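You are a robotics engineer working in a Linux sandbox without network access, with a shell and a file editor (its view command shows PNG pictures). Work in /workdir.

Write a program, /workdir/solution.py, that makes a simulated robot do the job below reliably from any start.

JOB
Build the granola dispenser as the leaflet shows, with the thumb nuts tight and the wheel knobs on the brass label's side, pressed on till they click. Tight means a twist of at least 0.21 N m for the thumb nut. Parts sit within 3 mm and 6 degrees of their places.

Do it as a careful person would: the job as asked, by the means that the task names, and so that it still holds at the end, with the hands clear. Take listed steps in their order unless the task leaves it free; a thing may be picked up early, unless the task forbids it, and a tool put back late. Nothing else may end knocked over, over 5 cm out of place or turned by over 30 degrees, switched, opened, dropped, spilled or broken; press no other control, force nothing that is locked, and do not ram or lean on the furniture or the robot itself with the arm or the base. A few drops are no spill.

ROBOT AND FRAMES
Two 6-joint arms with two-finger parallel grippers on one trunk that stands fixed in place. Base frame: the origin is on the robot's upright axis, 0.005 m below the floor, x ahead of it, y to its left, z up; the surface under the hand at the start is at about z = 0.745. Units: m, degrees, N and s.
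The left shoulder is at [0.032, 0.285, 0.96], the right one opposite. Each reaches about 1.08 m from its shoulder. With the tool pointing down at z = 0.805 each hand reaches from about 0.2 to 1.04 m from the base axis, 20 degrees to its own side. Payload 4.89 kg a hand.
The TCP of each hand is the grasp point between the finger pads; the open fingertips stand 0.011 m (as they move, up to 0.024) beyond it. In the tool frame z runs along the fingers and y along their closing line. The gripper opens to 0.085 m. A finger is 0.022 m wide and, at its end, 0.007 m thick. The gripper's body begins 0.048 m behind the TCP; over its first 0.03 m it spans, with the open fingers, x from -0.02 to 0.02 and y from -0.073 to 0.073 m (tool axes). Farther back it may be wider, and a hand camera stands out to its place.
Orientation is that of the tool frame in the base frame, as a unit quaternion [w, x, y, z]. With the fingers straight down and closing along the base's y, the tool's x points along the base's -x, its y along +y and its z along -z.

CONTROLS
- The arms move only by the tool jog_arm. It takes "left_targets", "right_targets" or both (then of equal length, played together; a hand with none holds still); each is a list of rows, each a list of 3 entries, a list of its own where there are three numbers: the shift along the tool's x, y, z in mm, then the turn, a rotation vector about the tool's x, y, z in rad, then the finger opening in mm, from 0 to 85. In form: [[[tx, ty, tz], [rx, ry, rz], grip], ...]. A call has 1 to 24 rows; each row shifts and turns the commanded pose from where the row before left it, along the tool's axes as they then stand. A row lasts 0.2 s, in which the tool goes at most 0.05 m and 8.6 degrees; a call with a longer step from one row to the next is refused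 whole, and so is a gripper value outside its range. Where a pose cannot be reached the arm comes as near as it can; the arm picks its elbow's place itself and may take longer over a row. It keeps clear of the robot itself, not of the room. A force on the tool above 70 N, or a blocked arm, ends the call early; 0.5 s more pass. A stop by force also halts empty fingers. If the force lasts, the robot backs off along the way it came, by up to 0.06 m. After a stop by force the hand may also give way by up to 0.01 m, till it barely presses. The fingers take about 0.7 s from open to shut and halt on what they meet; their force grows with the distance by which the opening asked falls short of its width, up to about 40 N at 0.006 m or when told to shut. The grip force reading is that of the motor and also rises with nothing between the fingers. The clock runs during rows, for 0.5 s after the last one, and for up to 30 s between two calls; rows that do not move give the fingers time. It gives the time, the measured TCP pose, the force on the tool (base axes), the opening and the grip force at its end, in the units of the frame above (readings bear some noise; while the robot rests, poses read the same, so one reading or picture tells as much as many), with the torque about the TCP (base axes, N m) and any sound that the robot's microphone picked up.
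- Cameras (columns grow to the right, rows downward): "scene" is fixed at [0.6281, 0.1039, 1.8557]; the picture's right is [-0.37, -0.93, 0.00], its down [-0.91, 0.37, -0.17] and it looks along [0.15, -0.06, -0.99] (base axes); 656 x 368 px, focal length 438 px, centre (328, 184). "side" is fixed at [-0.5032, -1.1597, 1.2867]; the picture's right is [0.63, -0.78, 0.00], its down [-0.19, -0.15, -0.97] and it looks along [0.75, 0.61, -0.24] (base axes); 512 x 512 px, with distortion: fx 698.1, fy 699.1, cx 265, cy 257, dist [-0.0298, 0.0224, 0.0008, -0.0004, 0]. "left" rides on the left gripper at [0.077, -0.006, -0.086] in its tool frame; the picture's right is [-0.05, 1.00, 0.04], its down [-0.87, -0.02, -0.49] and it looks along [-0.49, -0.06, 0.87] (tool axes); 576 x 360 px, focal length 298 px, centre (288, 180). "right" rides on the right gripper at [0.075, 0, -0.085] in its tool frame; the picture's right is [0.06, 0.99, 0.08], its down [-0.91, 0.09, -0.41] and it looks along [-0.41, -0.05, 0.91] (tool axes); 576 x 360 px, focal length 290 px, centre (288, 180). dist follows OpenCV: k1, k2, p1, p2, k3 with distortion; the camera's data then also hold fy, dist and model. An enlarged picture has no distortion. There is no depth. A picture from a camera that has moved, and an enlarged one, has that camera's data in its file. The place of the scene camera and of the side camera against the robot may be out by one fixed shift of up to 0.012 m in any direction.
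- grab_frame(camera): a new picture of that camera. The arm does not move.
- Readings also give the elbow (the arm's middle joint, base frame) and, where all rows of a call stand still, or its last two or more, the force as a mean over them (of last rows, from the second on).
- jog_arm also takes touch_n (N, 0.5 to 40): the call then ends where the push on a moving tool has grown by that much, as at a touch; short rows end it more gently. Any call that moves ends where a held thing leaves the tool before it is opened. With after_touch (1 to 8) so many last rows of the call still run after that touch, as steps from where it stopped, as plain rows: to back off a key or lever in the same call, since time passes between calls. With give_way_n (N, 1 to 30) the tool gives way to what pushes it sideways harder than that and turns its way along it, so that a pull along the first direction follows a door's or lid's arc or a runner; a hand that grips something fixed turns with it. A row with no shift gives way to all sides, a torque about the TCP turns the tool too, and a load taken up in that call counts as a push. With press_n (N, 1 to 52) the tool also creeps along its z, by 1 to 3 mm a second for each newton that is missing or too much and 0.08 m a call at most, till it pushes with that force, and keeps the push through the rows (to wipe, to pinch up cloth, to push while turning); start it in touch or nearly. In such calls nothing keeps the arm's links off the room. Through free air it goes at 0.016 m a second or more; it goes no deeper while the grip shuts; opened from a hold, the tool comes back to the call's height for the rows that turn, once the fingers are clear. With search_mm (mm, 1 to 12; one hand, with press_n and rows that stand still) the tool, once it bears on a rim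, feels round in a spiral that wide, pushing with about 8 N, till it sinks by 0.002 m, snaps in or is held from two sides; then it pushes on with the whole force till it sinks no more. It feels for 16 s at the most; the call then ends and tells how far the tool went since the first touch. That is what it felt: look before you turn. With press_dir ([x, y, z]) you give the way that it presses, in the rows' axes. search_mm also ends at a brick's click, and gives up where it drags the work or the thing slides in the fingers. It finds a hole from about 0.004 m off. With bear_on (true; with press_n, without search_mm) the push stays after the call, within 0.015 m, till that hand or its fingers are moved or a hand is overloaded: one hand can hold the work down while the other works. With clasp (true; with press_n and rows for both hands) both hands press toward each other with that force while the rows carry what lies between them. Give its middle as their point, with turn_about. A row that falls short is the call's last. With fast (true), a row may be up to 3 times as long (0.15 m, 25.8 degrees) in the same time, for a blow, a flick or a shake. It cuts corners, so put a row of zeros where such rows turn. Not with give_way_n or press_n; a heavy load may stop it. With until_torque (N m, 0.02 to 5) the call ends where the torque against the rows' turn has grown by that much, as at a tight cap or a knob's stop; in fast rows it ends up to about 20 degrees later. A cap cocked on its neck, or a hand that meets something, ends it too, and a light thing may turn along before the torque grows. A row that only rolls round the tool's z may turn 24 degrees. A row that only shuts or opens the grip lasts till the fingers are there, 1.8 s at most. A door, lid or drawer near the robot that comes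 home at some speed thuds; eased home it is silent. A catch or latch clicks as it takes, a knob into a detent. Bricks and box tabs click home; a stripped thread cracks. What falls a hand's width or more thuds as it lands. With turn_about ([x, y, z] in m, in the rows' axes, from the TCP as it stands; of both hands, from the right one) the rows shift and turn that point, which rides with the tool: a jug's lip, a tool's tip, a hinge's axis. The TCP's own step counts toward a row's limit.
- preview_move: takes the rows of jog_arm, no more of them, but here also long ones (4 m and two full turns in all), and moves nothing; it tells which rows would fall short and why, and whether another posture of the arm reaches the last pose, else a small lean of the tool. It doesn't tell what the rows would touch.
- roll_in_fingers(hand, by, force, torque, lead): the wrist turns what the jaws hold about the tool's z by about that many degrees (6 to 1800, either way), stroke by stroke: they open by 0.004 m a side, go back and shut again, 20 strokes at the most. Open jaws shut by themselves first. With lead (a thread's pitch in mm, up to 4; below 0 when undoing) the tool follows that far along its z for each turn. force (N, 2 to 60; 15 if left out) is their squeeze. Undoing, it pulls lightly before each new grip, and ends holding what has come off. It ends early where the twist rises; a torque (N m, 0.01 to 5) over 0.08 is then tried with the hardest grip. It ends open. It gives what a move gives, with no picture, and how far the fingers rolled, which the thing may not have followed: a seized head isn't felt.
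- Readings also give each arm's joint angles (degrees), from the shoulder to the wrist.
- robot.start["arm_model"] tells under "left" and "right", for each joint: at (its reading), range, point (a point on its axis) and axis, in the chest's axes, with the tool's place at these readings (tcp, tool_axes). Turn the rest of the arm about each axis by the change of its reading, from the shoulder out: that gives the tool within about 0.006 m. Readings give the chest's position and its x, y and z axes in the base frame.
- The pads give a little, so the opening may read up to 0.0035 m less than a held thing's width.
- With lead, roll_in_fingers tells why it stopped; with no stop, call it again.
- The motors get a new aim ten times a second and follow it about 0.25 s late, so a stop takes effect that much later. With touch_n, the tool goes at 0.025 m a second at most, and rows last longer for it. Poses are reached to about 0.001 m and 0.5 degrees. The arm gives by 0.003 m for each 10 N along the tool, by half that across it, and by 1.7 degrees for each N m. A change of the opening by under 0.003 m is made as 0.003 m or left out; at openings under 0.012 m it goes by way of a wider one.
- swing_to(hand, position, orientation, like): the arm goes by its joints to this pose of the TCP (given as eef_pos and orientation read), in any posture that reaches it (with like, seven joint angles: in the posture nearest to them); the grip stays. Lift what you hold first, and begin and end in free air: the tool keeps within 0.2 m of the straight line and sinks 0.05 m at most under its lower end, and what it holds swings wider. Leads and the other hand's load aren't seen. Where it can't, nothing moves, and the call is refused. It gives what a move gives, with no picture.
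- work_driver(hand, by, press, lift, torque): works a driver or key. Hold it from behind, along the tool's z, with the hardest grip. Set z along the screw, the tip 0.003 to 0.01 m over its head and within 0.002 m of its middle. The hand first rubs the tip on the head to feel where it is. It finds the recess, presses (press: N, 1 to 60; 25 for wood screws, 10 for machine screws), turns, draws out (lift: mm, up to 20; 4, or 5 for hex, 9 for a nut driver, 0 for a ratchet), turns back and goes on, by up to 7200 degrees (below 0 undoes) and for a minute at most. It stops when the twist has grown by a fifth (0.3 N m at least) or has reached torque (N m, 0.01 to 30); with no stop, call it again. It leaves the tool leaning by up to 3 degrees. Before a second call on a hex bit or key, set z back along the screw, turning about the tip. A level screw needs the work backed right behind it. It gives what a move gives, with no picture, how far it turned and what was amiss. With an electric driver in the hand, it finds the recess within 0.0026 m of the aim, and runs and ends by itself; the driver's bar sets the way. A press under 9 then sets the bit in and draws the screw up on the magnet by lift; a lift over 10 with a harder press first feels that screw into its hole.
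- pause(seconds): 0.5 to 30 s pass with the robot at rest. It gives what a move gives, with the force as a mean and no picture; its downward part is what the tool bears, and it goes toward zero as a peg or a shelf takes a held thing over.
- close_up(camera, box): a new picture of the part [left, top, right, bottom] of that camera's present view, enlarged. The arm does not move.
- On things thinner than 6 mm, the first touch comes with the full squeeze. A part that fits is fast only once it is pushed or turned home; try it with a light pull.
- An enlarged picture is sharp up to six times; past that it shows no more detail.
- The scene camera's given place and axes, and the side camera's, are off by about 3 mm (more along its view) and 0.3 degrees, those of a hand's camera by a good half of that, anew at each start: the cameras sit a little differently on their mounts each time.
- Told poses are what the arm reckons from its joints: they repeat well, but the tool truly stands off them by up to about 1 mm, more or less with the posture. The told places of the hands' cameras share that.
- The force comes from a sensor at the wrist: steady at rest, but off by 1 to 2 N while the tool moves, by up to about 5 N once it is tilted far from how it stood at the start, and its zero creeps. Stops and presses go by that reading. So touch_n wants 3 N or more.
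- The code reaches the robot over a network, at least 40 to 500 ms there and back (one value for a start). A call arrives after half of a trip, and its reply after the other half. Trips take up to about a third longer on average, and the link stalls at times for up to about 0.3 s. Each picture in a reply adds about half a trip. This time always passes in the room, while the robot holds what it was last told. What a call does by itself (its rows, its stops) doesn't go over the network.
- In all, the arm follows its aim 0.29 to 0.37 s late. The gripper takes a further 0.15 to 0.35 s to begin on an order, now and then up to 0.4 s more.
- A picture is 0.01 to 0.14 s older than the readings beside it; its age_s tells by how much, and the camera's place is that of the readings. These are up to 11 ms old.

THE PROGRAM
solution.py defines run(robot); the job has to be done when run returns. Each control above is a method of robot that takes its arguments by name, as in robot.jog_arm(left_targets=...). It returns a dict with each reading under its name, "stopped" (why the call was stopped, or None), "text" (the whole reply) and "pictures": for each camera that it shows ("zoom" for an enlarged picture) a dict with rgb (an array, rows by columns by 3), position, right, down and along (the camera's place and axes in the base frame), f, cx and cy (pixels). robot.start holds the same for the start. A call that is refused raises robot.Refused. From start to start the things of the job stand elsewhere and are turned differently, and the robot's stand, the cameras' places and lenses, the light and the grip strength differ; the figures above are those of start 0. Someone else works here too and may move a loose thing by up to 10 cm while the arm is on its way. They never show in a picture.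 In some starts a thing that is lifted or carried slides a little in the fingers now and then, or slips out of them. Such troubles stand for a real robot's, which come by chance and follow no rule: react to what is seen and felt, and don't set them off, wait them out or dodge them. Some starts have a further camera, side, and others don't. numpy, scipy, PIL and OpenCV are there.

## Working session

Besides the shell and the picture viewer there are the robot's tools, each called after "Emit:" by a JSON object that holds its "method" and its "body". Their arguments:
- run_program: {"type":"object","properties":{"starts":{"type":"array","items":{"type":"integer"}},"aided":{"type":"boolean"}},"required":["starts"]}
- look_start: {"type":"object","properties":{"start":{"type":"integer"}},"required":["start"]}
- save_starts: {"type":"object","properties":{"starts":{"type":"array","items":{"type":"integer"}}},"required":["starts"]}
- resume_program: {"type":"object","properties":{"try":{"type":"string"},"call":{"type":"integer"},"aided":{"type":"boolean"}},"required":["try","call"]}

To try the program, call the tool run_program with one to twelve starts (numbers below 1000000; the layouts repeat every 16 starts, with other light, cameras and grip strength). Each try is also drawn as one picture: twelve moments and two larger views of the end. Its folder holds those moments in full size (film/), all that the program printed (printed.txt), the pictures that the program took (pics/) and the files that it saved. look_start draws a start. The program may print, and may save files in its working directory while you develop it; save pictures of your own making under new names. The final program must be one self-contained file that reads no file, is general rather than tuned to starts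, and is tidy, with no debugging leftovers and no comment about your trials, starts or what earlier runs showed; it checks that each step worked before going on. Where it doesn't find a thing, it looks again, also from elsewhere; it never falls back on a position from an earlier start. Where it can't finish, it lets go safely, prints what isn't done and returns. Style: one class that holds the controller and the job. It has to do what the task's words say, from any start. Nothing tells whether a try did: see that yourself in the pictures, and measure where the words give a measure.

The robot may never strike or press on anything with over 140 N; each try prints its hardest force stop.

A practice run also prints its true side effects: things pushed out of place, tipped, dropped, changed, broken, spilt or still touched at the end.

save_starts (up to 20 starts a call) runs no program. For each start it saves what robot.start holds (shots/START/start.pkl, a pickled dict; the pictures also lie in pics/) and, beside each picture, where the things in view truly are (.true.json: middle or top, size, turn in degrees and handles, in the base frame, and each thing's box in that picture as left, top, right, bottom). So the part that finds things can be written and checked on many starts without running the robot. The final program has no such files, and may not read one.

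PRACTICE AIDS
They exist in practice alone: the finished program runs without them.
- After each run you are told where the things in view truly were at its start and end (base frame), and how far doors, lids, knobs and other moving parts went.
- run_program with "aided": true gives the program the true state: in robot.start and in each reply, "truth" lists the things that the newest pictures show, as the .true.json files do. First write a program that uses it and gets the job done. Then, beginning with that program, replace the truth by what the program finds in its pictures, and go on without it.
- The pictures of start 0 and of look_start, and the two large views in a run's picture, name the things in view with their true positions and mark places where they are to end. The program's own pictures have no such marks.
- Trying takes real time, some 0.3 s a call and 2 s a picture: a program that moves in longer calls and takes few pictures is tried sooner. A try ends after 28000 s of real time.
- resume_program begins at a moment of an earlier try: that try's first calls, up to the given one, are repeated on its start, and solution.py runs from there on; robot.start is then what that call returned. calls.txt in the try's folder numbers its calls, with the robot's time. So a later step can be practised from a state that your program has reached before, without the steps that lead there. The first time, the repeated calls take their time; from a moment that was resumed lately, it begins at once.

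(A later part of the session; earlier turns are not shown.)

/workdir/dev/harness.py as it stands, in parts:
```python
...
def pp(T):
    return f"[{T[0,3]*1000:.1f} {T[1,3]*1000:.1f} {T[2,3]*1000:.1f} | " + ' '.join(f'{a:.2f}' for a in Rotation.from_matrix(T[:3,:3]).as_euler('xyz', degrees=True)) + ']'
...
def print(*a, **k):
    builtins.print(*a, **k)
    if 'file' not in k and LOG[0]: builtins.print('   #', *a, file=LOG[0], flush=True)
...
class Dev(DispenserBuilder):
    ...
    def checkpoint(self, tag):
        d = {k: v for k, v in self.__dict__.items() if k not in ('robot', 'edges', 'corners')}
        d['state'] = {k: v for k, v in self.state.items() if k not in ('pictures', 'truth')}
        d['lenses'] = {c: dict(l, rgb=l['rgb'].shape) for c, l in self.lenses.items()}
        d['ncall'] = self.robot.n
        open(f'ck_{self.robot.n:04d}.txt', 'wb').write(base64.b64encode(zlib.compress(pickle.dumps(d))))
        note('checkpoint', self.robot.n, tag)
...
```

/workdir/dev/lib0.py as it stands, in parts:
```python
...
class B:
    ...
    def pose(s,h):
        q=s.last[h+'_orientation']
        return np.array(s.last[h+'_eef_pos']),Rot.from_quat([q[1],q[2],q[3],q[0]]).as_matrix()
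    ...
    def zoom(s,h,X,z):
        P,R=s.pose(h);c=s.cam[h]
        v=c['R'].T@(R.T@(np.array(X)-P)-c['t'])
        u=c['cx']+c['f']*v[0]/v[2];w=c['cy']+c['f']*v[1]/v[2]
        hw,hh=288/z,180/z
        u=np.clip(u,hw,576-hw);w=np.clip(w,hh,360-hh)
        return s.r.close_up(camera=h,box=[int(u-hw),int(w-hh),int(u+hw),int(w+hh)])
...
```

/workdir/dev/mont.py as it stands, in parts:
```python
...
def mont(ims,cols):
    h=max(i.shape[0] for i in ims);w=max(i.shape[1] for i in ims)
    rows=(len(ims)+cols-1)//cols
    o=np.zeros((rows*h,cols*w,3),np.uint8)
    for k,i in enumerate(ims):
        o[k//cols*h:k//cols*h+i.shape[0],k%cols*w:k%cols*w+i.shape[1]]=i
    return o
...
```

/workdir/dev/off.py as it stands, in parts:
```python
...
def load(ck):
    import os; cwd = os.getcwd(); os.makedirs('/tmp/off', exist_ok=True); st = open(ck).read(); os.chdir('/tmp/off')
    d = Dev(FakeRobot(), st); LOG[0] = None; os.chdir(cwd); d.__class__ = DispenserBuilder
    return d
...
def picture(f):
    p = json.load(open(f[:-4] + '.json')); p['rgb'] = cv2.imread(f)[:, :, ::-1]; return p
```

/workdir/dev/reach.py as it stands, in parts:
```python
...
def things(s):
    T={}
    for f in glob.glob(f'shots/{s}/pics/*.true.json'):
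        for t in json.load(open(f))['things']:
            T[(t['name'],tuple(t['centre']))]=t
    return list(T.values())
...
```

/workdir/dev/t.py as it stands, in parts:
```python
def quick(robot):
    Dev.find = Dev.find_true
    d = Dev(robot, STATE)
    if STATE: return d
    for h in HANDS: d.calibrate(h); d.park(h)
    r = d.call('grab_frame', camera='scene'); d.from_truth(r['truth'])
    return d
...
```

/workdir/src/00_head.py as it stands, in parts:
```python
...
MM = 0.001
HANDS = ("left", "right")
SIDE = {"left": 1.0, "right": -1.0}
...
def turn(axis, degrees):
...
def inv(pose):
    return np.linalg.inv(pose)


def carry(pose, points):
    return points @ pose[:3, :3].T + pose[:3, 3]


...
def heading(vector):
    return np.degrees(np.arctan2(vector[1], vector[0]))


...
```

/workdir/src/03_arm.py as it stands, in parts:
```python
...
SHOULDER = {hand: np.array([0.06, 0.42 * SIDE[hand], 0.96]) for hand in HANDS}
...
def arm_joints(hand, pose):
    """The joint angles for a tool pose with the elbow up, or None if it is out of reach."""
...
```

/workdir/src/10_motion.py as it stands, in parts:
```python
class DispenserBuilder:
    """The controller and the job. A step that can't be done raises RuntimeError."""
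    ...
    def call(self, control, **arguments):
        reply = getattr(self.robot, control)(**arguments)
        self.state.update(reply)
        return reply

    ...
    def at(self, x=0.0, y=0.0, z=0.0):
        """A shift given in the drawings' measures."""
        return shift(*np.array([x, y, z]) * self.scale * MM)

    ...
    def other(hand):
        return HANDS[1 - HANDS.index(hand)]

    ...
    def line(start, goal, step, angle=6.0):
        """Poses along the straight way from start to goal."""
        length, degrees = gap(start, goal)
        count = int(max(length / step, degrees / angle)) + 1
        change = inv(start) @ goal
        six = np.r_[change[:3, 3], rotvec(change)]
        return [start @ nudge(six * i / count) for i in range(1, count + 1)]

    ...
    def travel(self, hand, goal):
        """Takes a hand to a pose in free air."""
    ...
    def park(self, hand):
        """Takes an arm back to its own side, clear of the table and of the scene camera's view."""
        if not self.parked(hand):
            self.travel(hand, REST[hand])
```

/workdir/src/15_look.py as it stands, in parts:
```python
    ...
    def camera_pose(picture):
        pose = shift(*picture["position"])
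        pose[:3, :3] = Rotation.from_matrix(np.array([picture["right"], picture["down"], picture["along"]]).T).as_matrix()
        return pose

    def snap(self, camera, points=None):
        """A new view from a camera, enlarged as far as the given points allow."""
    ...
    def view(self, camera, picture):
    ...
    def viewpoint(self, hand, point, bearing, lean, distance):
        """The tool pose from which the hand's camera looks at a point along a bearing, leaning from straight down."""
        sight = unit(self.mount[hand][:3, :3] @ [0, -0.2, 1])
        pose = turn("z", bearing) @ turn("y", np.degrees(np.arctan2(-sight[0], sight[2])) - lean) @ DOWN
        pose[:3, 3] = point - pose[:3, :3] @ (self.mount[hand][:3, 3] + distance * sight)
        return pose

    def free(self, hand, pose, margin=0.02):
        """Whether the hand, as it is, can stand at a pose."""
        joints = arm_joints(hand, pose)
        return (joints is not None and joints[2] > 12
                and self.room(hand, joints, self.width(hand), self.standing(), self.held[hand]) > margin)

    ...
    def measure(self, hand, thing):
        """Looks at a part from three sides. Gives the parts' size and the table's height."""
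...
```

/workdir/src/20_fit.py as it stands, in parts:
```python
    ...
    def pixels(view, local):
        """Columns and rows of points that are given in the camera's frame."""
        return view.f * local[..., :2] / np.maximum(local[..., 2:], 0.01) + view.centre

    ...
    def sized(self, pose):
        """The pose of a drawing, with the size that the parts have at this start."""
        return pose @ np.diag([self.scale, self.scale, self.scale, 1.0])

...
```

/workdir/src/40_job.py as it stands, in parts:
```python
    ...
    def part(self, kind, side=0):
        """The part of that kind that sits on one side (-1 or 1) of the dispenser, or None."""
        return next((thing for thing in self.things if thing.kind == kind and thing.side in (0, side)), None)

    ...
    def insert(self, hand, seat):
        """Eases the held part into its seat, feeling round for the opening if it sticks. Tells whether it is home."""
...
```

```bash
cd /workdir && cat src/30_plan.py src/40_job.py
```

```text
    # ------------------------------------------------------------------------------- planning

    def holds(self, kind):
        """The ways to hold a part, each with the tool's pose in the part's frame."""
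        tilts = sorted({sign * tilt for tilt in TILTS for sign in (-1, 1)}, key=abs)
        for (spin, width, middle, lowest, cost), flip, tilt in itertools.product(GRIPS[kind], (0, 180), tilts):
            if flip and not any(middle[:2]):
                continue
            width, middle, lowest = (np.multiply(value, self.scale * MM) for value in (width, middle, lowest))
            pose = turn("z", spin + flip) @ turn("y", tilt) @ DOWN
            pad = carry(pose @ shift(z=fingertip(width)), PAD)
            pose[2, 3] = lowest - pad[:, 2].min()
            pose[:2, 3] = middle[:2] - pad[np.abs(pad[:, 2] + pose[2, 3] - middle[2]) < 2 * MM, :2].mean(0)
            yield SimpleNamespace(pose=pose, width=width, tilt=tilt, cost=cost, middle=middle)

    @staticmethod
    def twists(kind, seated):
        """The turns that leave a part as good as it was."""
        if kind == "wheel":
            return [turn("y", angle) for angle in (range(-60, 61, 10) if seated else [0])]
        return [turn("z", angle) for angle in range(0, 360, 15 if kind in ("nut", "knob") else 180)]

    def effort(self, hand, pose, opening, things):
        """What it costs to come in to a pose along the tool's axis; infinite where it can't be done."""
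        way = []
        for back in (0, 0.035, APPROACH):
            way.append(arm_joints(hand, pose @ shift(z=-back)))
            if way[-1] is None or abs(way[-1][5]) > 160:
                return np.inf
        least = 0.1
        for joints in way:
            least = min(least, self.room(hand, joints, opening, things, alone=True))
            if least < 1.0 * MM:
                return np.inf
        elbow = min(joints[2] for joints in way)
        return (max(0, 6 - least / MM) * 0.6 + max(0, 30 - elbow) * 0.12 + abs(way[0][5]) / 300
                + (angle_between(pose[:3, 2], -UP) / 45) ** 2)

    def grasp(self, hand, hold, thing, pose, seated=False):
        """The best way for a hand to have a thing at a pose with a given hold."""
        best = SimpleNamespace(hand=hand, hold=hold, pose=pose, twist=None, cost=np.inf)
        others = self.standing(thing)
        for twist in self.twists(thing.kind, seated):
            things = others + [SimpleNamespace(kind=thing.kind, pose=pose @ twist)]
            cost = hold.cost / 2 + self.effort(hand, pose @ twist @ hold.pose, min(hold.width + SLACK, 0.085), things)
            if cost < best.cost:
                best.twist, best.cost = twist, cost
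        return best

    def grasps(self, thing, pose, seated=False):
        """One grasp for each hand and hold, always in the same order."""
        grasps = [self.grasp(hand, hold, thing, pose, seated) for hand in HANDS for hold in self.holds(thing.kind)]
        for grasp in grasps:
            grasp.cost += 0.4 * self.parked(grasp.hand)
            if seated and (grasp.hold.cost >= 6 or thing.kind == "nut" and grasp.hold.tilt):
                grasp.cost = np.inf
        return grasps

    def spots(self, thing):
        """Free places on the table to set a thing down, the roomiest and nearest first."""
        points = self.ground + (self.table + 0.005) * UP
        room = np.min([distance_to(BODIES[one.kind], carry(inv(self.sized(one.pose)), points + height * UP))
                       for one in self.standing(thing) for height in (0, 0.07)], axis=0)
        room -= np.linalg.norm(self.corners[thing.kind][:, :2], axis=1).max() if thing.kind != "bridge" else 0.04
        merit = np.minimum(room, 0.06) - 0.1 * np.linalg.norm(points[:, :2] - [0.62, 0], axis=1)
        chosen = []
        for point in points[np.argsort(-merit)][np.sort(-merit) < 0.03]:
            if all(np.linalg.norm(point - other) > 0.07 for other in chosen):
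                chosen.append(point)
        return [shift(*point[:2], self.table) @ turn("z", angle) @ self.at(z=RESTING[thing.kind]) for point in chosen[:10]
                for angle in range(0, {"wheel": 360, "nut": 1, "knob": 1}.get(thing.kind, 180), 15)]

    def fits(self, thing, pose, margin=0.012):
        """Whether a thing could stand at a pose without touching others."""
        corners = carry(self.sized(pose), self.corners[thing.kind])
        return self.room_around(np.c_[corners, np.zeros(len(corners))], self.standing(thing)) > margin

    def plan(self, things, seat):
        """Chooses a thing and the grasps to take and to leave it: at its seat, or on the table for a better hold."""
        ends = self.grasps(things[0], seat, seated=True)
        starts = [self.grasps(thing, thing.pose) for thing in things]
        plans = [(take.cost + 2 * leave.cost, thing, take, leave)
                 for thing, takes in zip(things, starts) for take, leave in zip(takes, ends)]
        if min(plan[0] for plan in plans) > 12:
            for thing, takes in zip(things, starts):
                best_takes, best_ends = (sorted((one for one in some if one.cost < np.inf), key=lambda one: one.cost)[:3]
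                                         for some in (takes, ends))
                for spot in (spot for spot in self.spots(thing) if best_takes and best_ends and self.fits(thing, spot)):
                    onward = min(self.grasp(end.hand, end.hold, thing, spot).cost + 2 * end.cost for end in best_ends)
                    for take in best_takes if onward < np.inf else ():
                        leave = self.grasp(take.hand, take.hold, thing, spot)
                        plans.append((take.cost + leave.cost + onward + 2, thing, take, leave))
        cost, *plan = min(plans, key=lambda plan: plan[0])
        note('plan cost', round(cost, 2), plan[1].hand, 'tilt', plan[1].hold.tilt, 'w', round(plan[1].hold.width, 3), 'costs', plan[1].cost, plan[2].cost, 'direct', plan[2].pose is seat)
        if cost == np.inf:
            raise RuntimeError(f"no arm can bring a {things[0].kind} to its place")
        return plan

    # ------------------------------------------------------------------------------- handling

    def part(self, kind, side=0):
        """The part of that kind that sits on one side (-1 or 1) of the dispenser, or None."""
        return next((thing for thing in self.things if thing.kind == kind and thing.side in (0, side)), None)

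    def seat(self, kind, side):
        """The pose that a part is to end in, from the present pose of the part that bears it."""
        bearer, height, _ = SEATS[kind]
        along = {"dish": BAY, "chute": BAY, "nut": POST}.get(kind, 0) * side
        pose = self.part(bearer, side).pose
        if kind == "knob":
            pose = shift(*pose[:3, 3]) @ turn("z", heading(pose[:3, 1]) - 90) @ AXLE
        return pose @ self.at(along, 0, height)

    def screens(self, thing):
        """What may hide a thing from a camera: the things near it and those in the hands."""
        near = [(one.kind, one.pose) for one in self.standing(thing) if gap(one.pose, thing.pose)[0] < 0.3]
        near += [(one.kind, self.tool(hand) @ one.in_hand) for hand, one in self.held.items()
                 if one is not None and one is not thing]
        return [((BODIES if kind == "hopper" else DRAWINGS)[kind], self.sized(pose)) for kind, pose in near]

    def look_at(self, hand, thing, reach, swing):
        """Corrects a thing's pose by the hand's camera. Tells whether it is there."""
        view = self.snap(hand, self.around(thing.kind, thing.pose, reach + 0.004))
        pose, share = self.locate(view, thing.kind, thing.pose, reach, swing, self.screens(thing))
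        note('look', thing.kind, 'moved', pp(inv(thing.pose) @ pose))
        if share > SEEN:
            thing.pose = pose
        return share > SEEN

    def look_in_hand(self, hand):
        """Measures how the held part sits in the fingers."""
        thing = self.held[hand]
        view = self.snap(hand, self.around(thing.kind, self.tool(hand) @ thing.in_hand, 0.012))
        pose = view.tool @ thing.in_hand
        frame = view.tool @ shift(*carry(thing.in_hand, thing.hold.middle))
        poses = [frame @ turn("y", angle) @ inv(frame) @ pose for angle in sorted(range(-12, 13, 2), key=abs)]
        rough, _ = self.search(view, thing.kind, poses, self.grid(frame[:3, 0], frame[:3, 2], 0.01))
        spread = (3, 0.4, 3, 0.7, 0.5 if thing.kind == "knob" else 3, 0.7)
        kept, slid = (self.refine([view], thing.kind, start, spread, frame=frame) for start in (pose, rough))
        pose, share = slid if slid[1] > kept[1] + 0.1 else kept
        note('in hand change', pp(inv(frame) @ pose @ inv(thing.in_hand) @ inv(view.tool) @ frame))
        if share < SEEN:
            raise RuntimeError(f"the {thing.kind} doesn't sit well in the fingers")
        thing.in_hand = inv(view.tool) @ pose

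    def back_off(self, hand):
        self.slide(hand, self.aim[hand] @ shift(z=-APPROACH), 0.012, still=1)

    def pick(self, thing, grasp):
        hand, hold = grasp.hand, grasp.hold
        thing.pose = thing.pose @ grasp.twist
        self.park(self.other(hand))
        self.opening[hand] = min(hold.width + SLACK, 0.085)
        self.travel(hand, thing.pose @ hold.pose @ shift(z=-APPROACH))
        thing.lost = True
        if not self.look_at(hand, thing, 0.012, 8):
            raise RuntimeError(f"the {thing.kind} isn't where it was")
        above, goal = self.aim[hand], thing.pose @ hold.pose
        self.slide(hand, goal @ shift(z=-0.045))
        if not self.slide(hand, goal, 0.005, still=1, touch_n=5)["stopped"] and self.look_at(hand, thing, 0.004, 3):
            if gap(self.tool(hand), thing.pose @ hold.pose)[0] > 1.5 * MM:
                self.slide(hand, thing.pose @ hold.pose, 0.003, touch_n=5)
            self.set_fingers(hand, 0)
            note('width', self.width(hand), hold.width)
            if -3.5 * MM < self.width(hand) - hold.width < 2.5 * MM and self.width(hand) > 0.7 * MM:
                thing.in_hand, thing.hold, thing.lost, thing.side = inv(hold.pose), hold, False, None
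                self.held[hand] = thing
                return
            self.set_fingers(hand, hold.width + SLACK)
        self.slide(hand, above, 0.012)
        raise RuntimeError(f"the fingers missed the {thing.kind}")

    def vantage(self, hand, near, thing):
        """A pose close to a given one from which the hand's camera sees much of a thing, past what the hand holds."""
        lens, load = self.lenses[hand], self.held[hand]
        best, best_merit = near, -1.0
        for way, bearing, up in [(0, 0, 0)] + list(itertools.product((0.04, 0.08, 0.12), range(0, 360, 45), (0, 0.04))):
            pose = shift(*turn("z", heading(near[:3, 1]) + bearing)[:2, 0] * way, up) @ near
            screens = [(finger_screen(self.width(hand)), pose)]
            if load is not None:
                screens.append((BODIES[load.kind], pose @ self.sized(load.in_hand)))
            view = SimpleNamespace(pose=pose @ self.mount[hand], f=lens["f"], centre=np.array([lens["cx"], lens["cy"]]),
                                   size=np.array(lens["rgb"].shape[1::-1]), screens=screens)
            merit = len(self.outline(view, thing.kind, self.sized(thing.pose))[0]) * (1 - 2.5 * (way + up))
            if merit > best_merit and self.free(hand, pose, 0.012):
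                best, best_merit = pose, merit
        return best

    def bring(self, grasp, side):
        """Brings the held part to the mouth of its seat. Gives the seat."""
        hand, thing = grasp.hand, self.held[grasp.hand]
        bearer, depth = self.part(SEATS[thing.kind][0], side), SEATS[thing.kind][2] * self.scale * MM

        def before_seat(way):
            return self.seat(thing.kind, side) @ shift(z=depth + way) @ grasp.twist @ inv(thing.in_hand)

        self.travel(hand, self.vantage(hand, before_seat(0.025), bearer))
        if not self.look_at(hand, bearer, 0.005, 3):
            raise RuntimeError(f"the {bearer.kind} isn't where it was")
        self.look_in_hand(hand)
        self.travel(hand, before_seat(0.025))
        self.settle(hand, before_seat(0.004), carry(self.sized(thing.in_hand), self.corners[thing.kind]), 0.7 * MM)
        return self.seat(thing.kind, side)

    def short(self, hand, seat):
        """How far the held part still is from being home."""
        return (inv(seat) @ self.tool(hand) @ self.held[hand].in_hand)[2, 3]

    def advance(self, hand, seat, way, **options):
        return self.slide(hand, shift(*-way * seat[:3, 2]) @ self.aim[hand], 0.0025 if way > 0 else 0.006, **options)

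    def hook(self, hand, seat):
        """Starts a close fit by one corner: dips that corner, draws it snug, and levels the part about it."""
        kind = self.held[hand].kind
        length, width, outward = MOUTHS[kind]
        corner = seat @ self.at(length / 2, width / 2, SEATS[kind][2])
        rest = inv(corner @ shift(z=0.004)) @ self.aim[hand]
        stops = [corner @ nudge([aside * outward * MM, aside * outward * MM, height * MM, -dip / width, dip / length, 0]) @ rest
                 for aside, height, dip in ((1.6, 3, 4.5), (1.6, -2.8, 4.5), (-1.6, -2.8, 4.5), (-1.6, -3.5, 0), (0, -4, 0))]
        self.slide(hand, stops[0], still=1)
        self.jog(hand, [pose for a, b in zip(stops, stops[1:]) for pose in self.line(a, b, 0.002, 2) + [b]], touch_n=8)

    def insert(self, hand, seat):
        """Eases the held part into its seat, feeling round for the opening if it sticks. Tells whether it is home."""
        home = min(SEATS[self.held[hand].kind][2] / 2, 2.5) * MM
        way = (-self.tool(hand)[:3, :3].T @ seat[:3, 2]).tolist()
        note('at mouth', pp(inv(seat) @ self.tool(hand) @ self.held[hand].in_hand))
        if self.held[hand].kind in MOUTHS:
            self.hook(hand, seat)
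            note('after hook', pp(inv(seat) @ self.tool(hand) @ self.held[hand].in_hand))
        self.advance(hand, seat, self.short(hand, seat) + 0.003, touch_n=6)
        note('after descent', pp(inv(seat) @ self.tool(hand) @ self.held[hand].in_hand))
        if self.short(hand, seat) > home:
            self.jog(hand, [], still=5 + int(self.short(hand, seat) / 0.003), press_n=7, press_dir=way)
            note('after press', pp(inv(seat) @ self.tool(hand) @ self.held[hand].in_hand))
        if self.short(hand, seat) > home:
            self.jog(hand, [], still=3, press_n=8, press_dir=way, search_mm=3)
            note('after search', pp(inv(seat) @ self.tool(hand) @ self.held[hand].in_hand))
        return self.short(hand, seat) < home

    def release(self, hand):
        thing, self.held[hand] = self.held[hand], None
        thing.pose = self.tool(hand) @ thing.in_hand
        self.set_fingers(hand, thing.hold.width + SLACK)
        self.back_off(hand)

    def set_down(self, grasp):
        """Sets the held part on the table."""
        hand, thing = grasp.hand, self.held[grasp.hand]
        self.travel(hand, shift(z=0.025) @ grasp.pose @ grasp.twist @ inv(thing.in_hand))
        self.advance(hand, grasp.pose, 0.03, touch_n=4)
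        self.release(hand)
        thing.pose = grasp.pose @ grasp.twist

    def put_in(self, grasp, side):
        """Puts the held part into its seat, and sees that it stays there."""
        hand, thing = grasp.hand, self.held[grasp.hand]
        for _ in range(3):
            seat = self.bring(grasp, side)
            if {"nut": self.screw_on, "knob": self.slip_on}.get(thing.kind, self.insert)(hand, seat):
                break
            self.advance(hand, seat, self.short(hand, seat) - SEATS[thing.kind][2] * MM - 0.025)
        else:
            raise RuntimeError(f"the {thing.kind} doesn't go in")
        self.release(hand)
        thing.lost = not self.look_at(hand, thing, 0.004, 3)
        note('result', pp(inv(seat) @ thing.pose))
        if thing.lost:
            raise RuntimeError(f"the {thing.kind} didn't stay in its place")
        thing.side = side

    def screw_on(self, hand, seat):
        self.advance(hand, seat, 0.02, touch_n=4)
        note('touch', self.short(hand, seat))
        self.jog(hand, [], still=5, press_n=5)
        note('press', self.short(hand, seat))
        for k in range(6):
            r = self.call('roll_in_fingers', hand=hand, by=1800, lead=1.5, torque=0.3)
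            note('rolled', self.short(hand, seat))
            if r['stopped']:
                break
        self.aim[hand], self.opening[hand] = self.tool(hand), self.width(hand)
        return True

    def slip_on(self, hand, seat):
        return True

    def add(self, kind, side):
        """Adds one part to the dispenser."""
        for _ in range(6):
            try:
                for thing in self.things:
                    if thing.lost:
                        self.find(thing)
                seat = self.seat(kind, side)
                thing, take, leave = self.plan([one for one in self.things if one.kind == kind and one.side is None], seat)
                self.pick(thing, take)
                if leave.pose is seat:
                    return self.put_in(leave, side)
                self.set_down(leave)
            except RuntimeError as trouble:
                print(trouble)
                if any(self.held.values()):
                    raise
        raise RuntimeError(f"the {kind} couldn't be put in")
```

```bash
cd /workdir && cat dev/harness.py dev/j1.py dev/r.py dev/mk.sh dev/off.py dev/ed.py dev/lg.sh dev/reach.py dev/mont.py; ls runs; ls shots/0 shots/0/pics
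```

```text
# ---- development harness ----
import pickle, time, base64, zlib, os
np.set_printoptions(precision=2, suppress=True, linewidth=170)
KINDS = {'granola dispenser base':'base','bridge plate':'bridge','crumb dish':'dish','thumb nut':'nut','granola chute':'chute','portion wheel':'wheel','wheel knob':'knob','granola hopper':'hopper','hopper lid':'lid'}
STD = ('time_s','eef_pos','orientation','ft_force','moment','gripper_width','grasp_force','joint angles','elbow','chest ','mean force','joints allow')
class Proxy:
    def __init__(s, robot, n0=0):
        s.r = robot; s.start = robot.start; s.Refused = robot.Refused; s.n = n0; s.log = open('log.txt', 'w'); s.rec = []; s.truth = None
    def __getattr__(s, name):
        def f(**kw):
            s.n += 1
            try: r = getattr(s.r, name)(**kw)
            except s.Refused as e:
                print(s.n, name, 'REFUSED', e, file=s.log, flush=True); raise
            if r.get('pictures') and r.get('truth'): s.truth = r['truth']
            hs = [h for h in HANDS if h + '_targets' in kw or kw.get('hand') == h]
            d = {k: (len(v) if k.endswith('targets') else (np.round(v, 2).tolist() if isinstance(v, (list, float)) else v)) for k, v in kw.items()}
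            extra = ' | '.join(l for l in r['text'].split('\n') if not any(k in l for k in STD))
            print(s.n, name, d, r.get('time_s', ''), *[f"{h[0]} {r[h+'_eef_pos']} F{r[h+'_ft_force']} M{r[h+'_moment']} w{r[h+'_gripper_width']} g{r[h+'_grasp_force']}" for h in hs if h + '_eef_pos' in r], extra, file=s.log, flush=True)
            return r
        return f
def pp(T):
    return f"[{T[0,3]*1000:.1f} {T[1,3]*1000:.1f} {T[2,3]*1000:.1f} | " + ' '.join(f'{a:.2f}' for a in Rotation.from_matrix(T[:3,:3]).as_euler('xyz', degrees=True)) + ']'
import builtins, warnings
warnings.filterwarnings('ignore')
LOG = [None]
def print(*a, **k):
    builtins.print(*a, **k)
    if 'file' not in k and LOG[0]: builtins.print('   #', *a, file=LOG[0], flush=True)
def note(*a):
    if LOG[0]: builtins.print('   #', *a, file=LOG[0], flush=True)
class Dev(DispenserBuilder):
    def __init__(self, robot, state=None):
        if state:
            self.__dict__.update(pickle.loads(zlib.decompress(base64.b64decode(state))))
            for l in self.lenses.values(): l['rgb'] = np.zeros(l['rgb'])
            self.robot = Proxy(robot, self.ncall)
            self.edges = {kind: creases(shape, 1.6 * MM) for kind, shape in DRAWINGS.items()}
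            self.corners = {kind: creases(shape, 7 * MM)[0] for kind, shape in BODIES.items()}
            LOG[0] = self.robot.log
        else:
            p = Proxy(robot); LOG[0] = p.log
            super().__init__(p)
        self.nfit = 0
    def checkpoint(self, tag):
        d = {k: v for k, v in self.__dict__.items() if k not in ('robot', 'edges', 'corners')}
        d['state'] = {k: v for k, v in self.state.items() if k not in ('pictures', 'truth')}
        d['lenses'] = {c: dict(l, rgb=l['rgb'].shape) for c, l in self.lenses.items()}
        d['ncall'] = self.robot.n
        open(f'ck_{self.robot.n:04d}.txt', 'wb').write(base64.b64encode(zlib.compress(pickle.dumps(d))))
        note('checkpoint', self.robot.n, tag)
    def snap(self, camera, points=None):
        v = super().snap(camera, points); v.n = self.robot.n; return v
    def fit(self, views, kind, to_camera, spread, screens=(), reaches=(3.0, 1.5, 0.8, 0.5)):
        x, share, doubt = super().fit(views, kind, to_camera, spread, screens, reaches)
        for v in views:
            T = to_camera(x, v); im = np.clip(v.image[:, :, ::-1], 0, 255).astype(np.uint8).copy()
            p, a = self.outline(v, kind, v.pose @ T, screens)
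            for u in self.pixels(v, carry(T, p))[::2]: cv2.circle(im, tuple((u * 16).astype(int).tolist()), 8, (255, 0, 255), -1, cv2.LINE_AA, 4)
            cv2.putText(im, f'{kind} {share:.2f}', (3, 28), 0, 0.5, (0, 255, 255), 1)
            self.nfit += 1
            cv2.imwrite(f'f_{v.n:04d}_{self.nfit:03d}_{kind}.jpg', im)
        note('fit', kind, [v.n for v in views], 'share %.2f' % share, pp(views[0].pose @ to_camera(x, views[0])), 'x', x[:6] * 1000, 'doubt', doubt[:6] * 1000)
        return x, share, doubt
    def from_truth(self, truth):
        self.things = []
        base = [t for t in truth if 'base' in t['name']][0]
        self.table = base['foot_top_z'][0]; self.scale = base['size'][0] / 0.294
        for t in truth:
            k = KINDS[t['name']]
            P = shift(*t['centre'][:2], self.table) @ turn('z', t['yaw']) @ self.at(0, 8.8 if k == 'wheel' else 0, RESTING[k])
            self.things.append(SimpleNamespace(kind=k, pose=P, side=0 if k == 'base' else None, lost=False, in_hand=None))
    def find_true(self, thing):
        for h in HANDS: self.park(h)
        truth = self.call('grab_frame', camera='scene')['truth']
        t = min((t for t in truth if KINDS[t['name']] == thing.kind), key=lambda t: np.linalg.norm(t['centre'][:2] - thing.pose[:2, 3]))
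        print('  refound', t, 'was', pp(thing.pose))
        thing.pose = shift(*t['centre'][:2], self.table) @ turn('z', t['yaw']) @ self.at(0, 8.8 if thing.kind == 'wheel' else 0, RESTING[thing.kind]); thing.lost = False
def quick(robot):
    Dev.find = Dev.find_true
    d = Dev(robot, STATE)
    if STATE: return d
    for h in HANDS: d.calibrate(h); d.park(h)
    r = d.call('grab_frame', camera='scene'); d.from_truth(r['truth'])
    return d
def add(d, kind, side):
    d.add(kind, side); print(kind, side, 'done', d.state['time_s']); d.checkpoint(f'{kind} {side} done')
def tr(d):
    print([(t['name'],t['centre'],t['tilt']) for t in d.robot.truth if t['centre'][2]>0.83])
def run(robot):
    d = quick(robot); d.state.update(robot.start); d.robot.n = 89
    hand,g = d.cur; d.aim[hand]=d.tool(hand); knob=d.held[hand]
    d.advance(hand,g,-0.003,still=2); print(d.force(hand))
    d.release(hand)
    wheel=d.part('wheel',1)
    print(d.look_at(hand,knob,0.004,3), pp(inv(wheel.pose)@knob.pose)); tr(d)
    level = shift(*wheel.pose[:3,3]) @ turn('z', heading(wheel.pose[:3,1])-90)
    P = min((level @ d.at(y=-15.5) @ shift(z=0.004) @ turn('z',a) @ DOWN for a in (0,180)), key=lambda p: d.effort(hand,p,0.085,[]))
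    d.opening[hand]=0.085
    d.travel(hand,P@shift(z=-0.05))
    d.look_at(hand,wheel,0.004,3); d.look_at(hand,knob,0.004,3); print(pp(inv(wheel.pose)@knob.pose)); tr(d)
    a=(wheel.pose@d.at(y=25.7))[:3,3]; b=(knob.pose@d.at(z=24))[:3,3]; print('span',np.linalg.norm(a-b))
    P[:2,3]=((a+b)/2)[:2]
    d.settle(hand,P@shift(z=-0.03))
    r=d.slide(hand,P,0.003,touch_n=4); print(r['stopped'])
    d.snap(hand)
    d.opening[hand]=0.06
    r=d.jog(hand,[],still=4); print(r['text'])
    d.snap(hand); tr(d)
    d.set_fingers(hand,0.085); d.slide(hand,P@shift(z=-0.05),0.005,still=1)
    d.look_at(hand,wheel,0.004,3); d.look_at(hand,knob,0.004,3); print(pp(inv(wheel.pose)@knob.pose)); tr(d)
#!/bin/bash
# usage: mk.sh script.py [checkpoint]
cd /workdir; cat src/*.py dev/harness.py > solution.py
if [ -n "$2" ]; then echo "STATE='$(cat $2)'" >> solution.py; else echo "STATE=None" >> solution.py; fi
cat $1 >> solution.py; python3 -m py_compile solution.py
"""offline access to the program's code and a run's pictures"""
import glob, json, re, sys
src = ''.join(open(f).read() for f in sorted(glob.glob('/workdir/src/*.py'))) + open('/workdir/dev/harness.py').read()
exec(compile(src, 'prog', 'exec'))
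class FakeRobot:
    start = {}; Refused = Exception
def load(ck):
    import os; cwd = os.getcwd(); os.makedirs('/tmp/off', exist_ok=True); st = open(ck).read(); os.chdir('/tmp/off')
    d = Dev(FakeRobot(), st); LOG[0] = None; os.chdir(cwd); d.__class__ = DispenserBuilder
    return d
def pic_files(run):
    calls = [l.split() for l in open(run + '/log.txt') if re.match(r'\d+ (close_up|grab_frame)', l)]
    files = sorted(f for f in glob.glob(run + '/pics/*.png') if not f.split('/')[-1].startswith('000'))
    return {int(c[0]): (c[3].strip("',}"), f) for c, f in zip(calls[::-1], files[::-1])}
def picture(f):
    p = json.load(open(f[:-4] + '.json')); p['rgb'] = cv2.imread(f)[:, :, ::-1]; return p
def sub(path, old, new, count=1):
    p='/workdir/'+path; s=open(p).read()
    assert old in s, ('missing', old[:60])
    assert count!=1 or s.count(old)==1, ('ambiguous', old[:60])
    open(p,'w').write(s.replace(old,new))
def between(path, a, b, new):
    p='/workdir/'+path; s=open(p).read()
    i=s.index(a); j=s.index(b,i+1) if b else len(s)
    open(p,'w').write(s[:i]+new+s[j:])
#!/bin/bash
# usage: lg.sh run from to
awk -v a=${2:-0} -v b=${3:-99999} '/^[0-9]/{n=$1} n>=a&&n<=b' /workdir/runs/$1*/log.txt | sed "s/'left_targets'/L/; s/'right_targets'/R/; s/ x \[.*//; s/jog_arm //; s/the force on the tool changed by as much as was asked/TOUCH/; s/; the commanded pose now lies on the row's line, as far along as the tool got/ (line)/; s/ (\(left\|right\) hand)//; s/{'camera': //; s/'//g" | cut -c1-${W:-260}
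import json,glob,pickle,numpy as np
def things(s):
    T={}
    for f in glob.glob(f'shots/{s}/pics/*.true.json'):
        for t in json.load(open(f))['things']:
            T[(t['name'],tuple(t['centre']))]=t
    return list(T.values())
if __name__=='__main__':
  for s in range(16):
    T=things(s);out=[]
    for t in T:
        c=np.array(t['centre'][:2])
        dl=np.linalg.norm(c-[0.06,0.42]);dr=np.linalg.norm(c-[0.06,-0.42])
        if 'base' in t['name']:
            a=np.radians(t['yaw']);u=np.array([np.cos(a),np.sin(a)])*0.12
            print(s,'base',c,t['yaw'],'posts',[(round(np.linalg.norm(c+k*u-[0.06,0.42]).item(),2),round(np.linalg.norm(c+k*u-[0.06,-0.42]).item(),2)) for k in(1,-1)],end=' ')
        elif min(dl,dr)>0.88: out.append((t['name'],round(min(dl,dr).item(),2)))
        if t['tilt'] not in(0,) and 'portion' not in t['name']: out.append(('TILT',t['name']))
    print(out)
import cv2,numpy as np,sys
def mont(ims,cols):
    h=max(i.shape[0] for i in ims);w=max(i.shape[1] for i in ims)
    rows=(len(ims)+cols-1)//cols
    o=np.zeros((rows*h,cols*w,3),np.uint8)
    for k,i in enumerate(ims):
        o[k//cols*h:k//cols*h+i.shape[0],k%cols*w:k%cols*w+i.shape[1]]=i
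    return o
if __name__=='__main__':
    out=sys.argv[1];cols=int(sys.argv[2])
    ims=[]
    for f in sys.argv[3:]:
        i=cv2.imread(f); cv2.putText(i,f[-28:],(3,12),0,0.4,(0,255,255),1); ims.append(i)
    cv2.imwrite(out,mont(ims,cols))
002_start12
003_start12
005_start12
006_start12
007_start12
008_start12
009_start11
009_start9
011_start11
012_start11
013_start11
014_start15
014_start4
015_start4
016_start15
016_start4
017_start15
017_start4
018_start20
018_start31
019_start10
019_start31
020_start10
shots/0:
pics
start.pkl

shots/0/pics:
000_left.json
000_left.png
000_left.true.json
000_right.json
000_right.png
000_right.true.json
000_scene.json
000_scene.png
000_scene.true.json
000_side.json
000_side.png
000_side.true.json
```

View /workdir/start0/pics/000_scene.png

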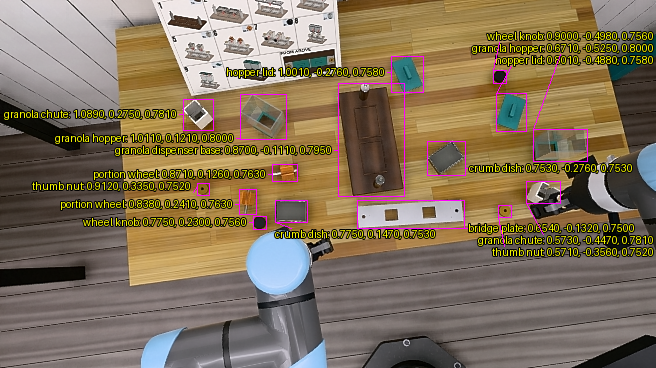

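```bash
cd /workdir && cat > dev/ortho.py <<'EOF'
import sys; sys.path.insert(0,'dev')
exec(open('dev/off.py').read())
from reach import things
from mont import mont
ims=[]
for s in range(16):
    p=picture(f'shots/{s}/pics/000_scene.png')
    T=things(s); z=[t for t in T if 'base' in t['name']][0]['foot_top_z'][0]
    P=DispenserBuilder.camera_pose(p)
    xs=np.arange(1.5,0.3,-0.005); ys=np.arange(1.1,-1.1,-0.005)
    G=np.stack([*np.meshgrid(xs,ys,indexing='ij'),np.full((len(xs),len(ys)),z)],-1)
    L=carry(inv(P),G); uv=(p['f']*L[...,:2]/L[...,2:]+[p['cx']-.5,p['cy']-.5]).astype(np.float32)
    im=cv2.remap(p['rgb'][:,:,::-1].copy(),uv,None,cv2.INTER_LINEAR)
    for x in (0.5,1.0,1.2): cv2.line(im,(0,int((1.5-x)/.005)),(12,int((1.5-x)/.005)),(0,0,255),1)
    for y in (-.8,0,.8): cv2.line(im,(int((1.1-y)/.005),228),(int((1.1-y)/.005),240),(0,0,255),1)
    cv2.putText(im,str(s),(15,15),0,0.5,(0,255,255),1)
    ims.append(im)
cv2.imwrite('/tmp/o.png',mont(ims,4))
EOF
python3 dev/ortho.py
```

```text
(no output)
```

View /tmp/o.png

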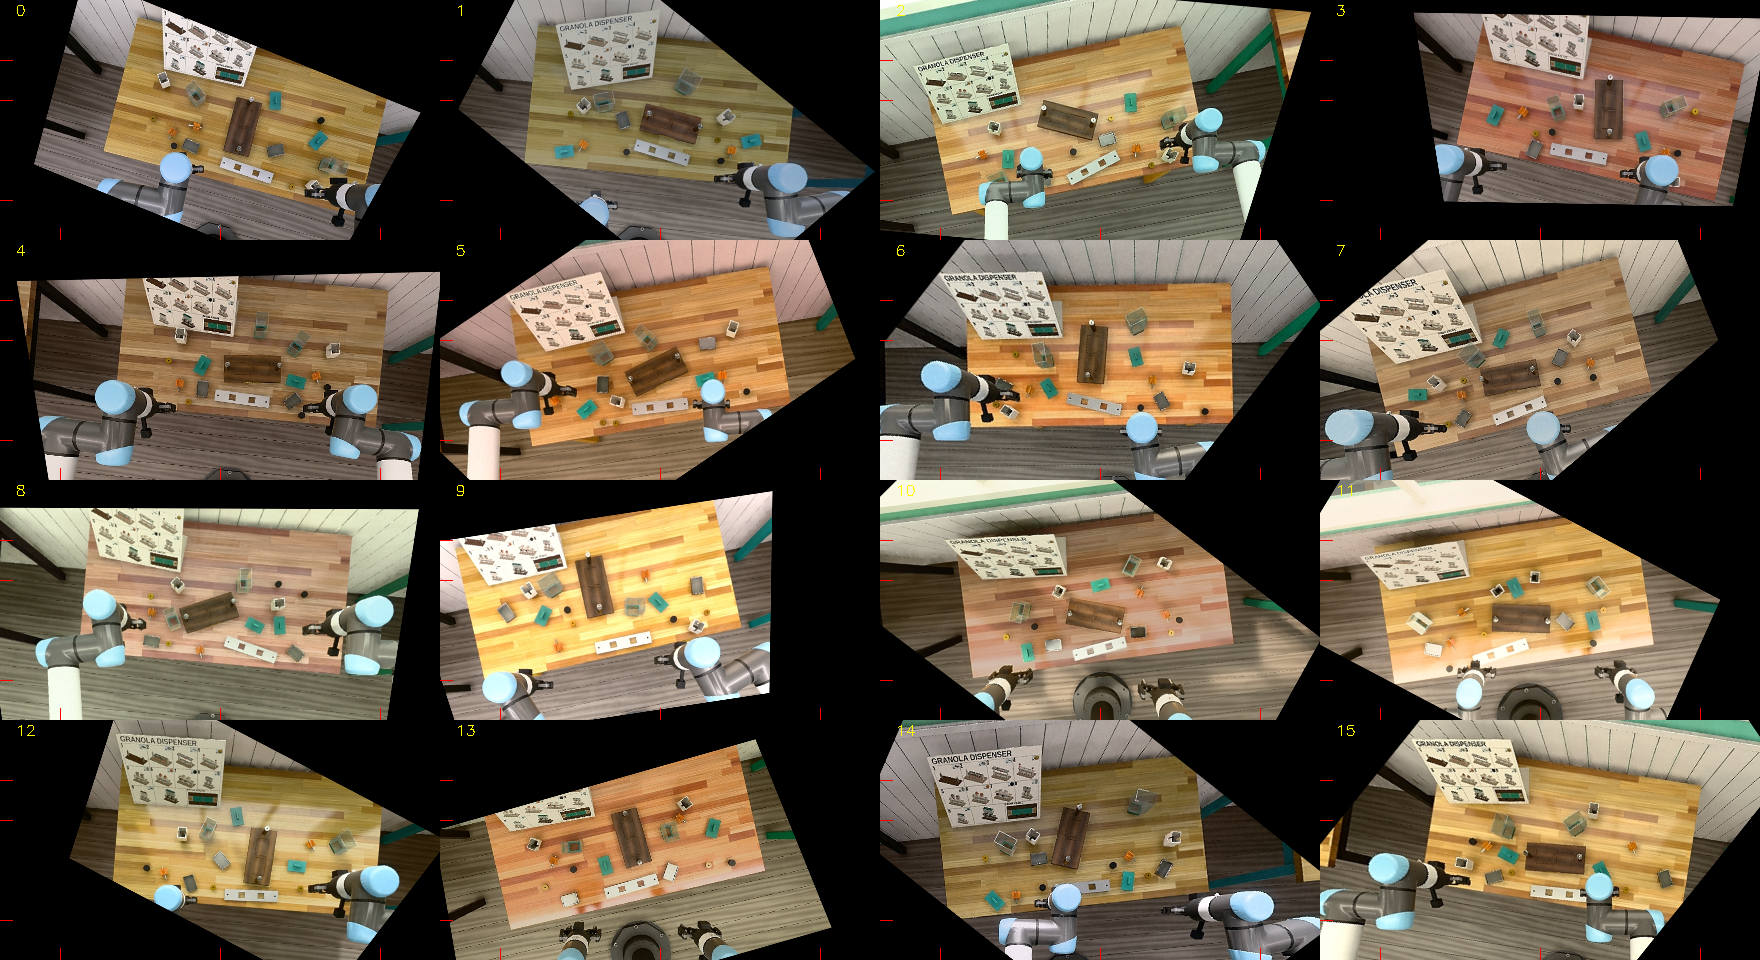

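```bash
cd /workdir && grep close_up runs/009_start11/log.txt | head -12 | cut -c1-150; python3 - <<'EOF'
import json,glob,cv2
for f in sorted(glob.glob('/workdir/runs/009_start11/pics/*zoom.json'))[:14]:
    j=json.load(open(f)); print(f[-14:],cv2.imread(f[:-5]+'.png').shape,j['f'],j['cx'],j['cy'])
import pickle
print({(c,p['rgb'].shape) for s in range(40) for c,p in pickle.load(open(f'/workdir/shots/{s}/start.pkl','rb'))['pictures'].items()})
print([int(pickle.load(open(f'/workdir/shots/{s}/start.pkl','rb'))['pictures']['scene']['f']) for s in range(40)])
EOF
nproc; free -g
```

```text
6 close_up {'camera': 'scene', 'box': [0, 0, 218, 122]}  
7 close_up {'camera': 'scene', 'box': [0, 122, 218, 245]}  
8 close_up {'camera': 'scene', 'box': [0, 245, 218, 368]}  
9 close_up {'camera': 'scene', 'box': [218, 0, 437, 122]}  
10 close_up {'camera': 'scene', 'box': [218, 122, 437, 245]}  
11 close_up {'camera': 'scene', 'box': [218, 245, 437, 368]}  
12 close_up {'camera': 'scene', 'box': [437, 0, 656, 122]}  
13 close_up {'camera': 'scene', 'box': [437, 122, 656, 245]}  
14 close_up {'camera': 'scene', 'box': [437, 245, 656, 368]}  
17 close_up {'camera': 'left', 'box': [117, 0, 475, 224]}  
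19 close_up {'camera': 'left', 'box': [100, 0, 531, 268]}  
21 close_up {'camera': 'left', 'box': [73, 0, 419, 215]}  
/008_zoom.json (368, 656, 3) 1521.2 987.0 553.7
/009_zoom.json (368, 656, 3) 1512.5 981.3 185.5
/010_zoom.json (368, 656, 3) 1512.5 981.3 -182.5
/011_zoom.json (368, 656, 3) 1514.3 329.5 551.2
/012_zoom.json (368, 656, 3) 1512.5 329.5 185.5
/013_zoom.json (368, 656, 3) 1512.5 329.5 -182.5
/014_zoom.json (368, 656, 3) 1514.3 -326.5 551.2
/015_zoom.json (368, 656, 3) 1512.5 -325.3 185.5
/016_zoom.json (368, 656, 3) 1512.5 -325.3 -182.5
/020_zoom.json (360, 576, 3) 427.5 275.1 289.3
/023_zoom.json (360, 576, 3) 355.5 251.2 240.6
/025_zoom.json (360, 576, 3) 442.8 357.9 299.7
/028_zoom.json (360, 576, 3) 462.6 229.7 313.0
/030_zoom.json (360, 576, 3) 468.6 350.5 317.1
{('side', (512, 512, 3)), ('scene', (368, 656, 3)), ('left', (360, 576, 3)), ('right', (360, 576, 3))}
[437, 421, 505, 505, 381, 505, 306, 346, 395, 456, 336, 505, 505, 448, 369, 311, 422, 505, 505, 295, 468, 322, 330, 415, 422, 341, 458, 479, 370, 320, 505, 318, 505, 433, 424, 505, 318, 370, 409, 505]
2
               total        used        free      shared  buff/cache   available
Mem:               3           0           3           0           0           3
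Swap:              0           0           0
```

```bash
cd /workdir && cat > src/25_survey.py <<'EOF'

    # ------------------------------------------------------------------------ surveying the table

    def mosaic(self, camera):
        """A camera's whole view, put together from enlarged pictures where it shows the work area."""
        times = 2 if camera in HANDS else 4
        picture = self.call("grab_frame", camera=camera)["pictures"][camera]
        whole = self.view(camera, picture)
        (width, height), tile = whole.size, whole.size // times
        image = cv2.resize(np.asarray(picture["rgb"], np.float32), None, fx=times, fy=times)
        area = np.mgrid[0.45:1.2:0.02, -0.85:0.85:0.02, self.table:self.table:1j].reshape(3, -1).T
        wanted = (self.pixels(whole, carry(inv(whole.pose), area)) // tile).tolist()
        for column, row in itertools.product(range(times), repeat=2):
            if [column, row] in wanted:
                frame = [int(value) for value in (*tile * (column, row), *tile * (column + 1, row + 1))]
                zoom = self.call("close_up", camera=camera, box=frame)["pictures"]["zoom"]
                image[row * height:(row + 1) * height, column * width:(column + 1) * width] = zoom["rgb"]
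        return self.view(camera, dict(picture, rgb=image, **{key: picture[key] * times for key in ("f", "cx", "cy")}))
EOF
cat > dev/r.py <<'EOF'
def run(robot):
    d = quick(robot); truth = d.robot.truth
    out = dict(truth=truth, views={})
    def keep(name, v):
        out['views'][name] = dict(v.__dict__, image=cv2.imencode('.png', np.clip(v.image + 0.5, 0, 255).astype(np.uint8))[1], screens=[])
    table, scale = d.table, d.scale
    d.table = 0.74
    v = d.mosaic('scene'); keep('scene', v)
    bridge = [t for t in d.things if t.kind == 'bridge'][0]; true = bridge.pose.copy()
    eye = v.pose[:3, 3]; bridge.pose[:3, 3] = eye + (true[:3, 3] - eye) * (0.74 - eye[2]) / (table - eye[2]); d.scale = 0.967
    hand = min(HANDS, key=lambda h: np.linalg.norm(bridge.pose[:3, 3] - SHOULDER[h]))
    try:
        s, z = d.measure(hand, bridge)
        print('scale err %.4f table err %.1f' % (s - scale, (z - table) * 1000), pp(inv(true) @ bridge.pose))
    except Exception as e: print('measure', repr(e))
    d.table, d.scale = table, scale
    base = d.part('base')
    for k, face in enumerate((base.pose, base.pose @ turn('z', 180))):
        spot = (face @ d.at(0, -69.7, 7))[:3, 3]
        tries = [(h, d.viewpoint(h, spot, heading(face[:3, 1]) + aside, lean, dist)) for lean in (45, 35, 25) for aside in (0, 25, -25, 50, -50) for dist in (0.22, 0.3) for h in sorted(HANDS, key=d.parked)]
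        ok = next(((h, p) for h, p in tries if d.free(h, p, 0.03)), None)
        if ok is None: print('no view of face', k); continue
        h, p = ok
        try:
            d.park(d.other(h)); d.travel(h, p)
            keep(f'face{k}', d.snap(h, carry(d.sized(face), MM * np.array([(x, -69.7, z) for x in (-90, 90) for z in (-20, 40)]))))
        except Exception as e: print('face', repr(e))
    for h in sorted(HANDS, key=d.parked):
        try:
            d.park(d.other(h))
            point = np.array([0.82, 0.33 * SIDE[h], d.table])
            p = d.viewpoint(h, point, 0, 22, 0.52); print(h, arm_joints(h, p))
            d.travel(h, p); keep(h, d.mosaic(h))
        except Exception as e: print('over', repr(e))
    pickle.dump(out, open('survey.pkl', 'wb')); d.checkpoint('end'); print(d.state['time_s'])
EOF
cat dev/j1.py dev/r.py > dev/t.py; dev/mk.sh dev/t.py
python3 - <<'EOF'
exec(open('/workdir/dev/off.py').read())
d=load(sorted(glob.glob('/workdir/runs/019_start10/ck*'))[0])
for h in HANDS:
  for lean in (10,22,30):
    p=d.viewpoint(h,np.array([0.82,0.33*SIDE[h],0.74]),0,lean,0.52); print(pp(p),arm_joints(h,p))
EOF
```

```text
[809.1 339.7 1164.9 | 180.00 -0.03 180.00] [-4.12 38.96 33.76 72.68 90.   -4.12]
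[721.0 339.7 1153.4 | 180.00 11.97 180.00] [ -5.07  15.2   74.89 102.03  88.95  -4.96]
[664.4 339.7 1135.6 | 180.00 19.97 180.00] [ -5.95   3.84  94.23 117.94  87.97  -5.6 ]
[802.1 -292.0 1166.5 | 180.00 -1.96 180.00] [-0.46 41.3  28.94 68.28 90.02 -0.46]
[713.9 -292.0 1153.4 | 180.00 10.04 180.00] [-0.56 16.4  72.64 99.07 89.9  -0.55]
[657.4 -292.0 1134.7 | 180.00 18.04 180.00] [ -0.66   4.99  92.28 115.3   89.8   -0.63]
```

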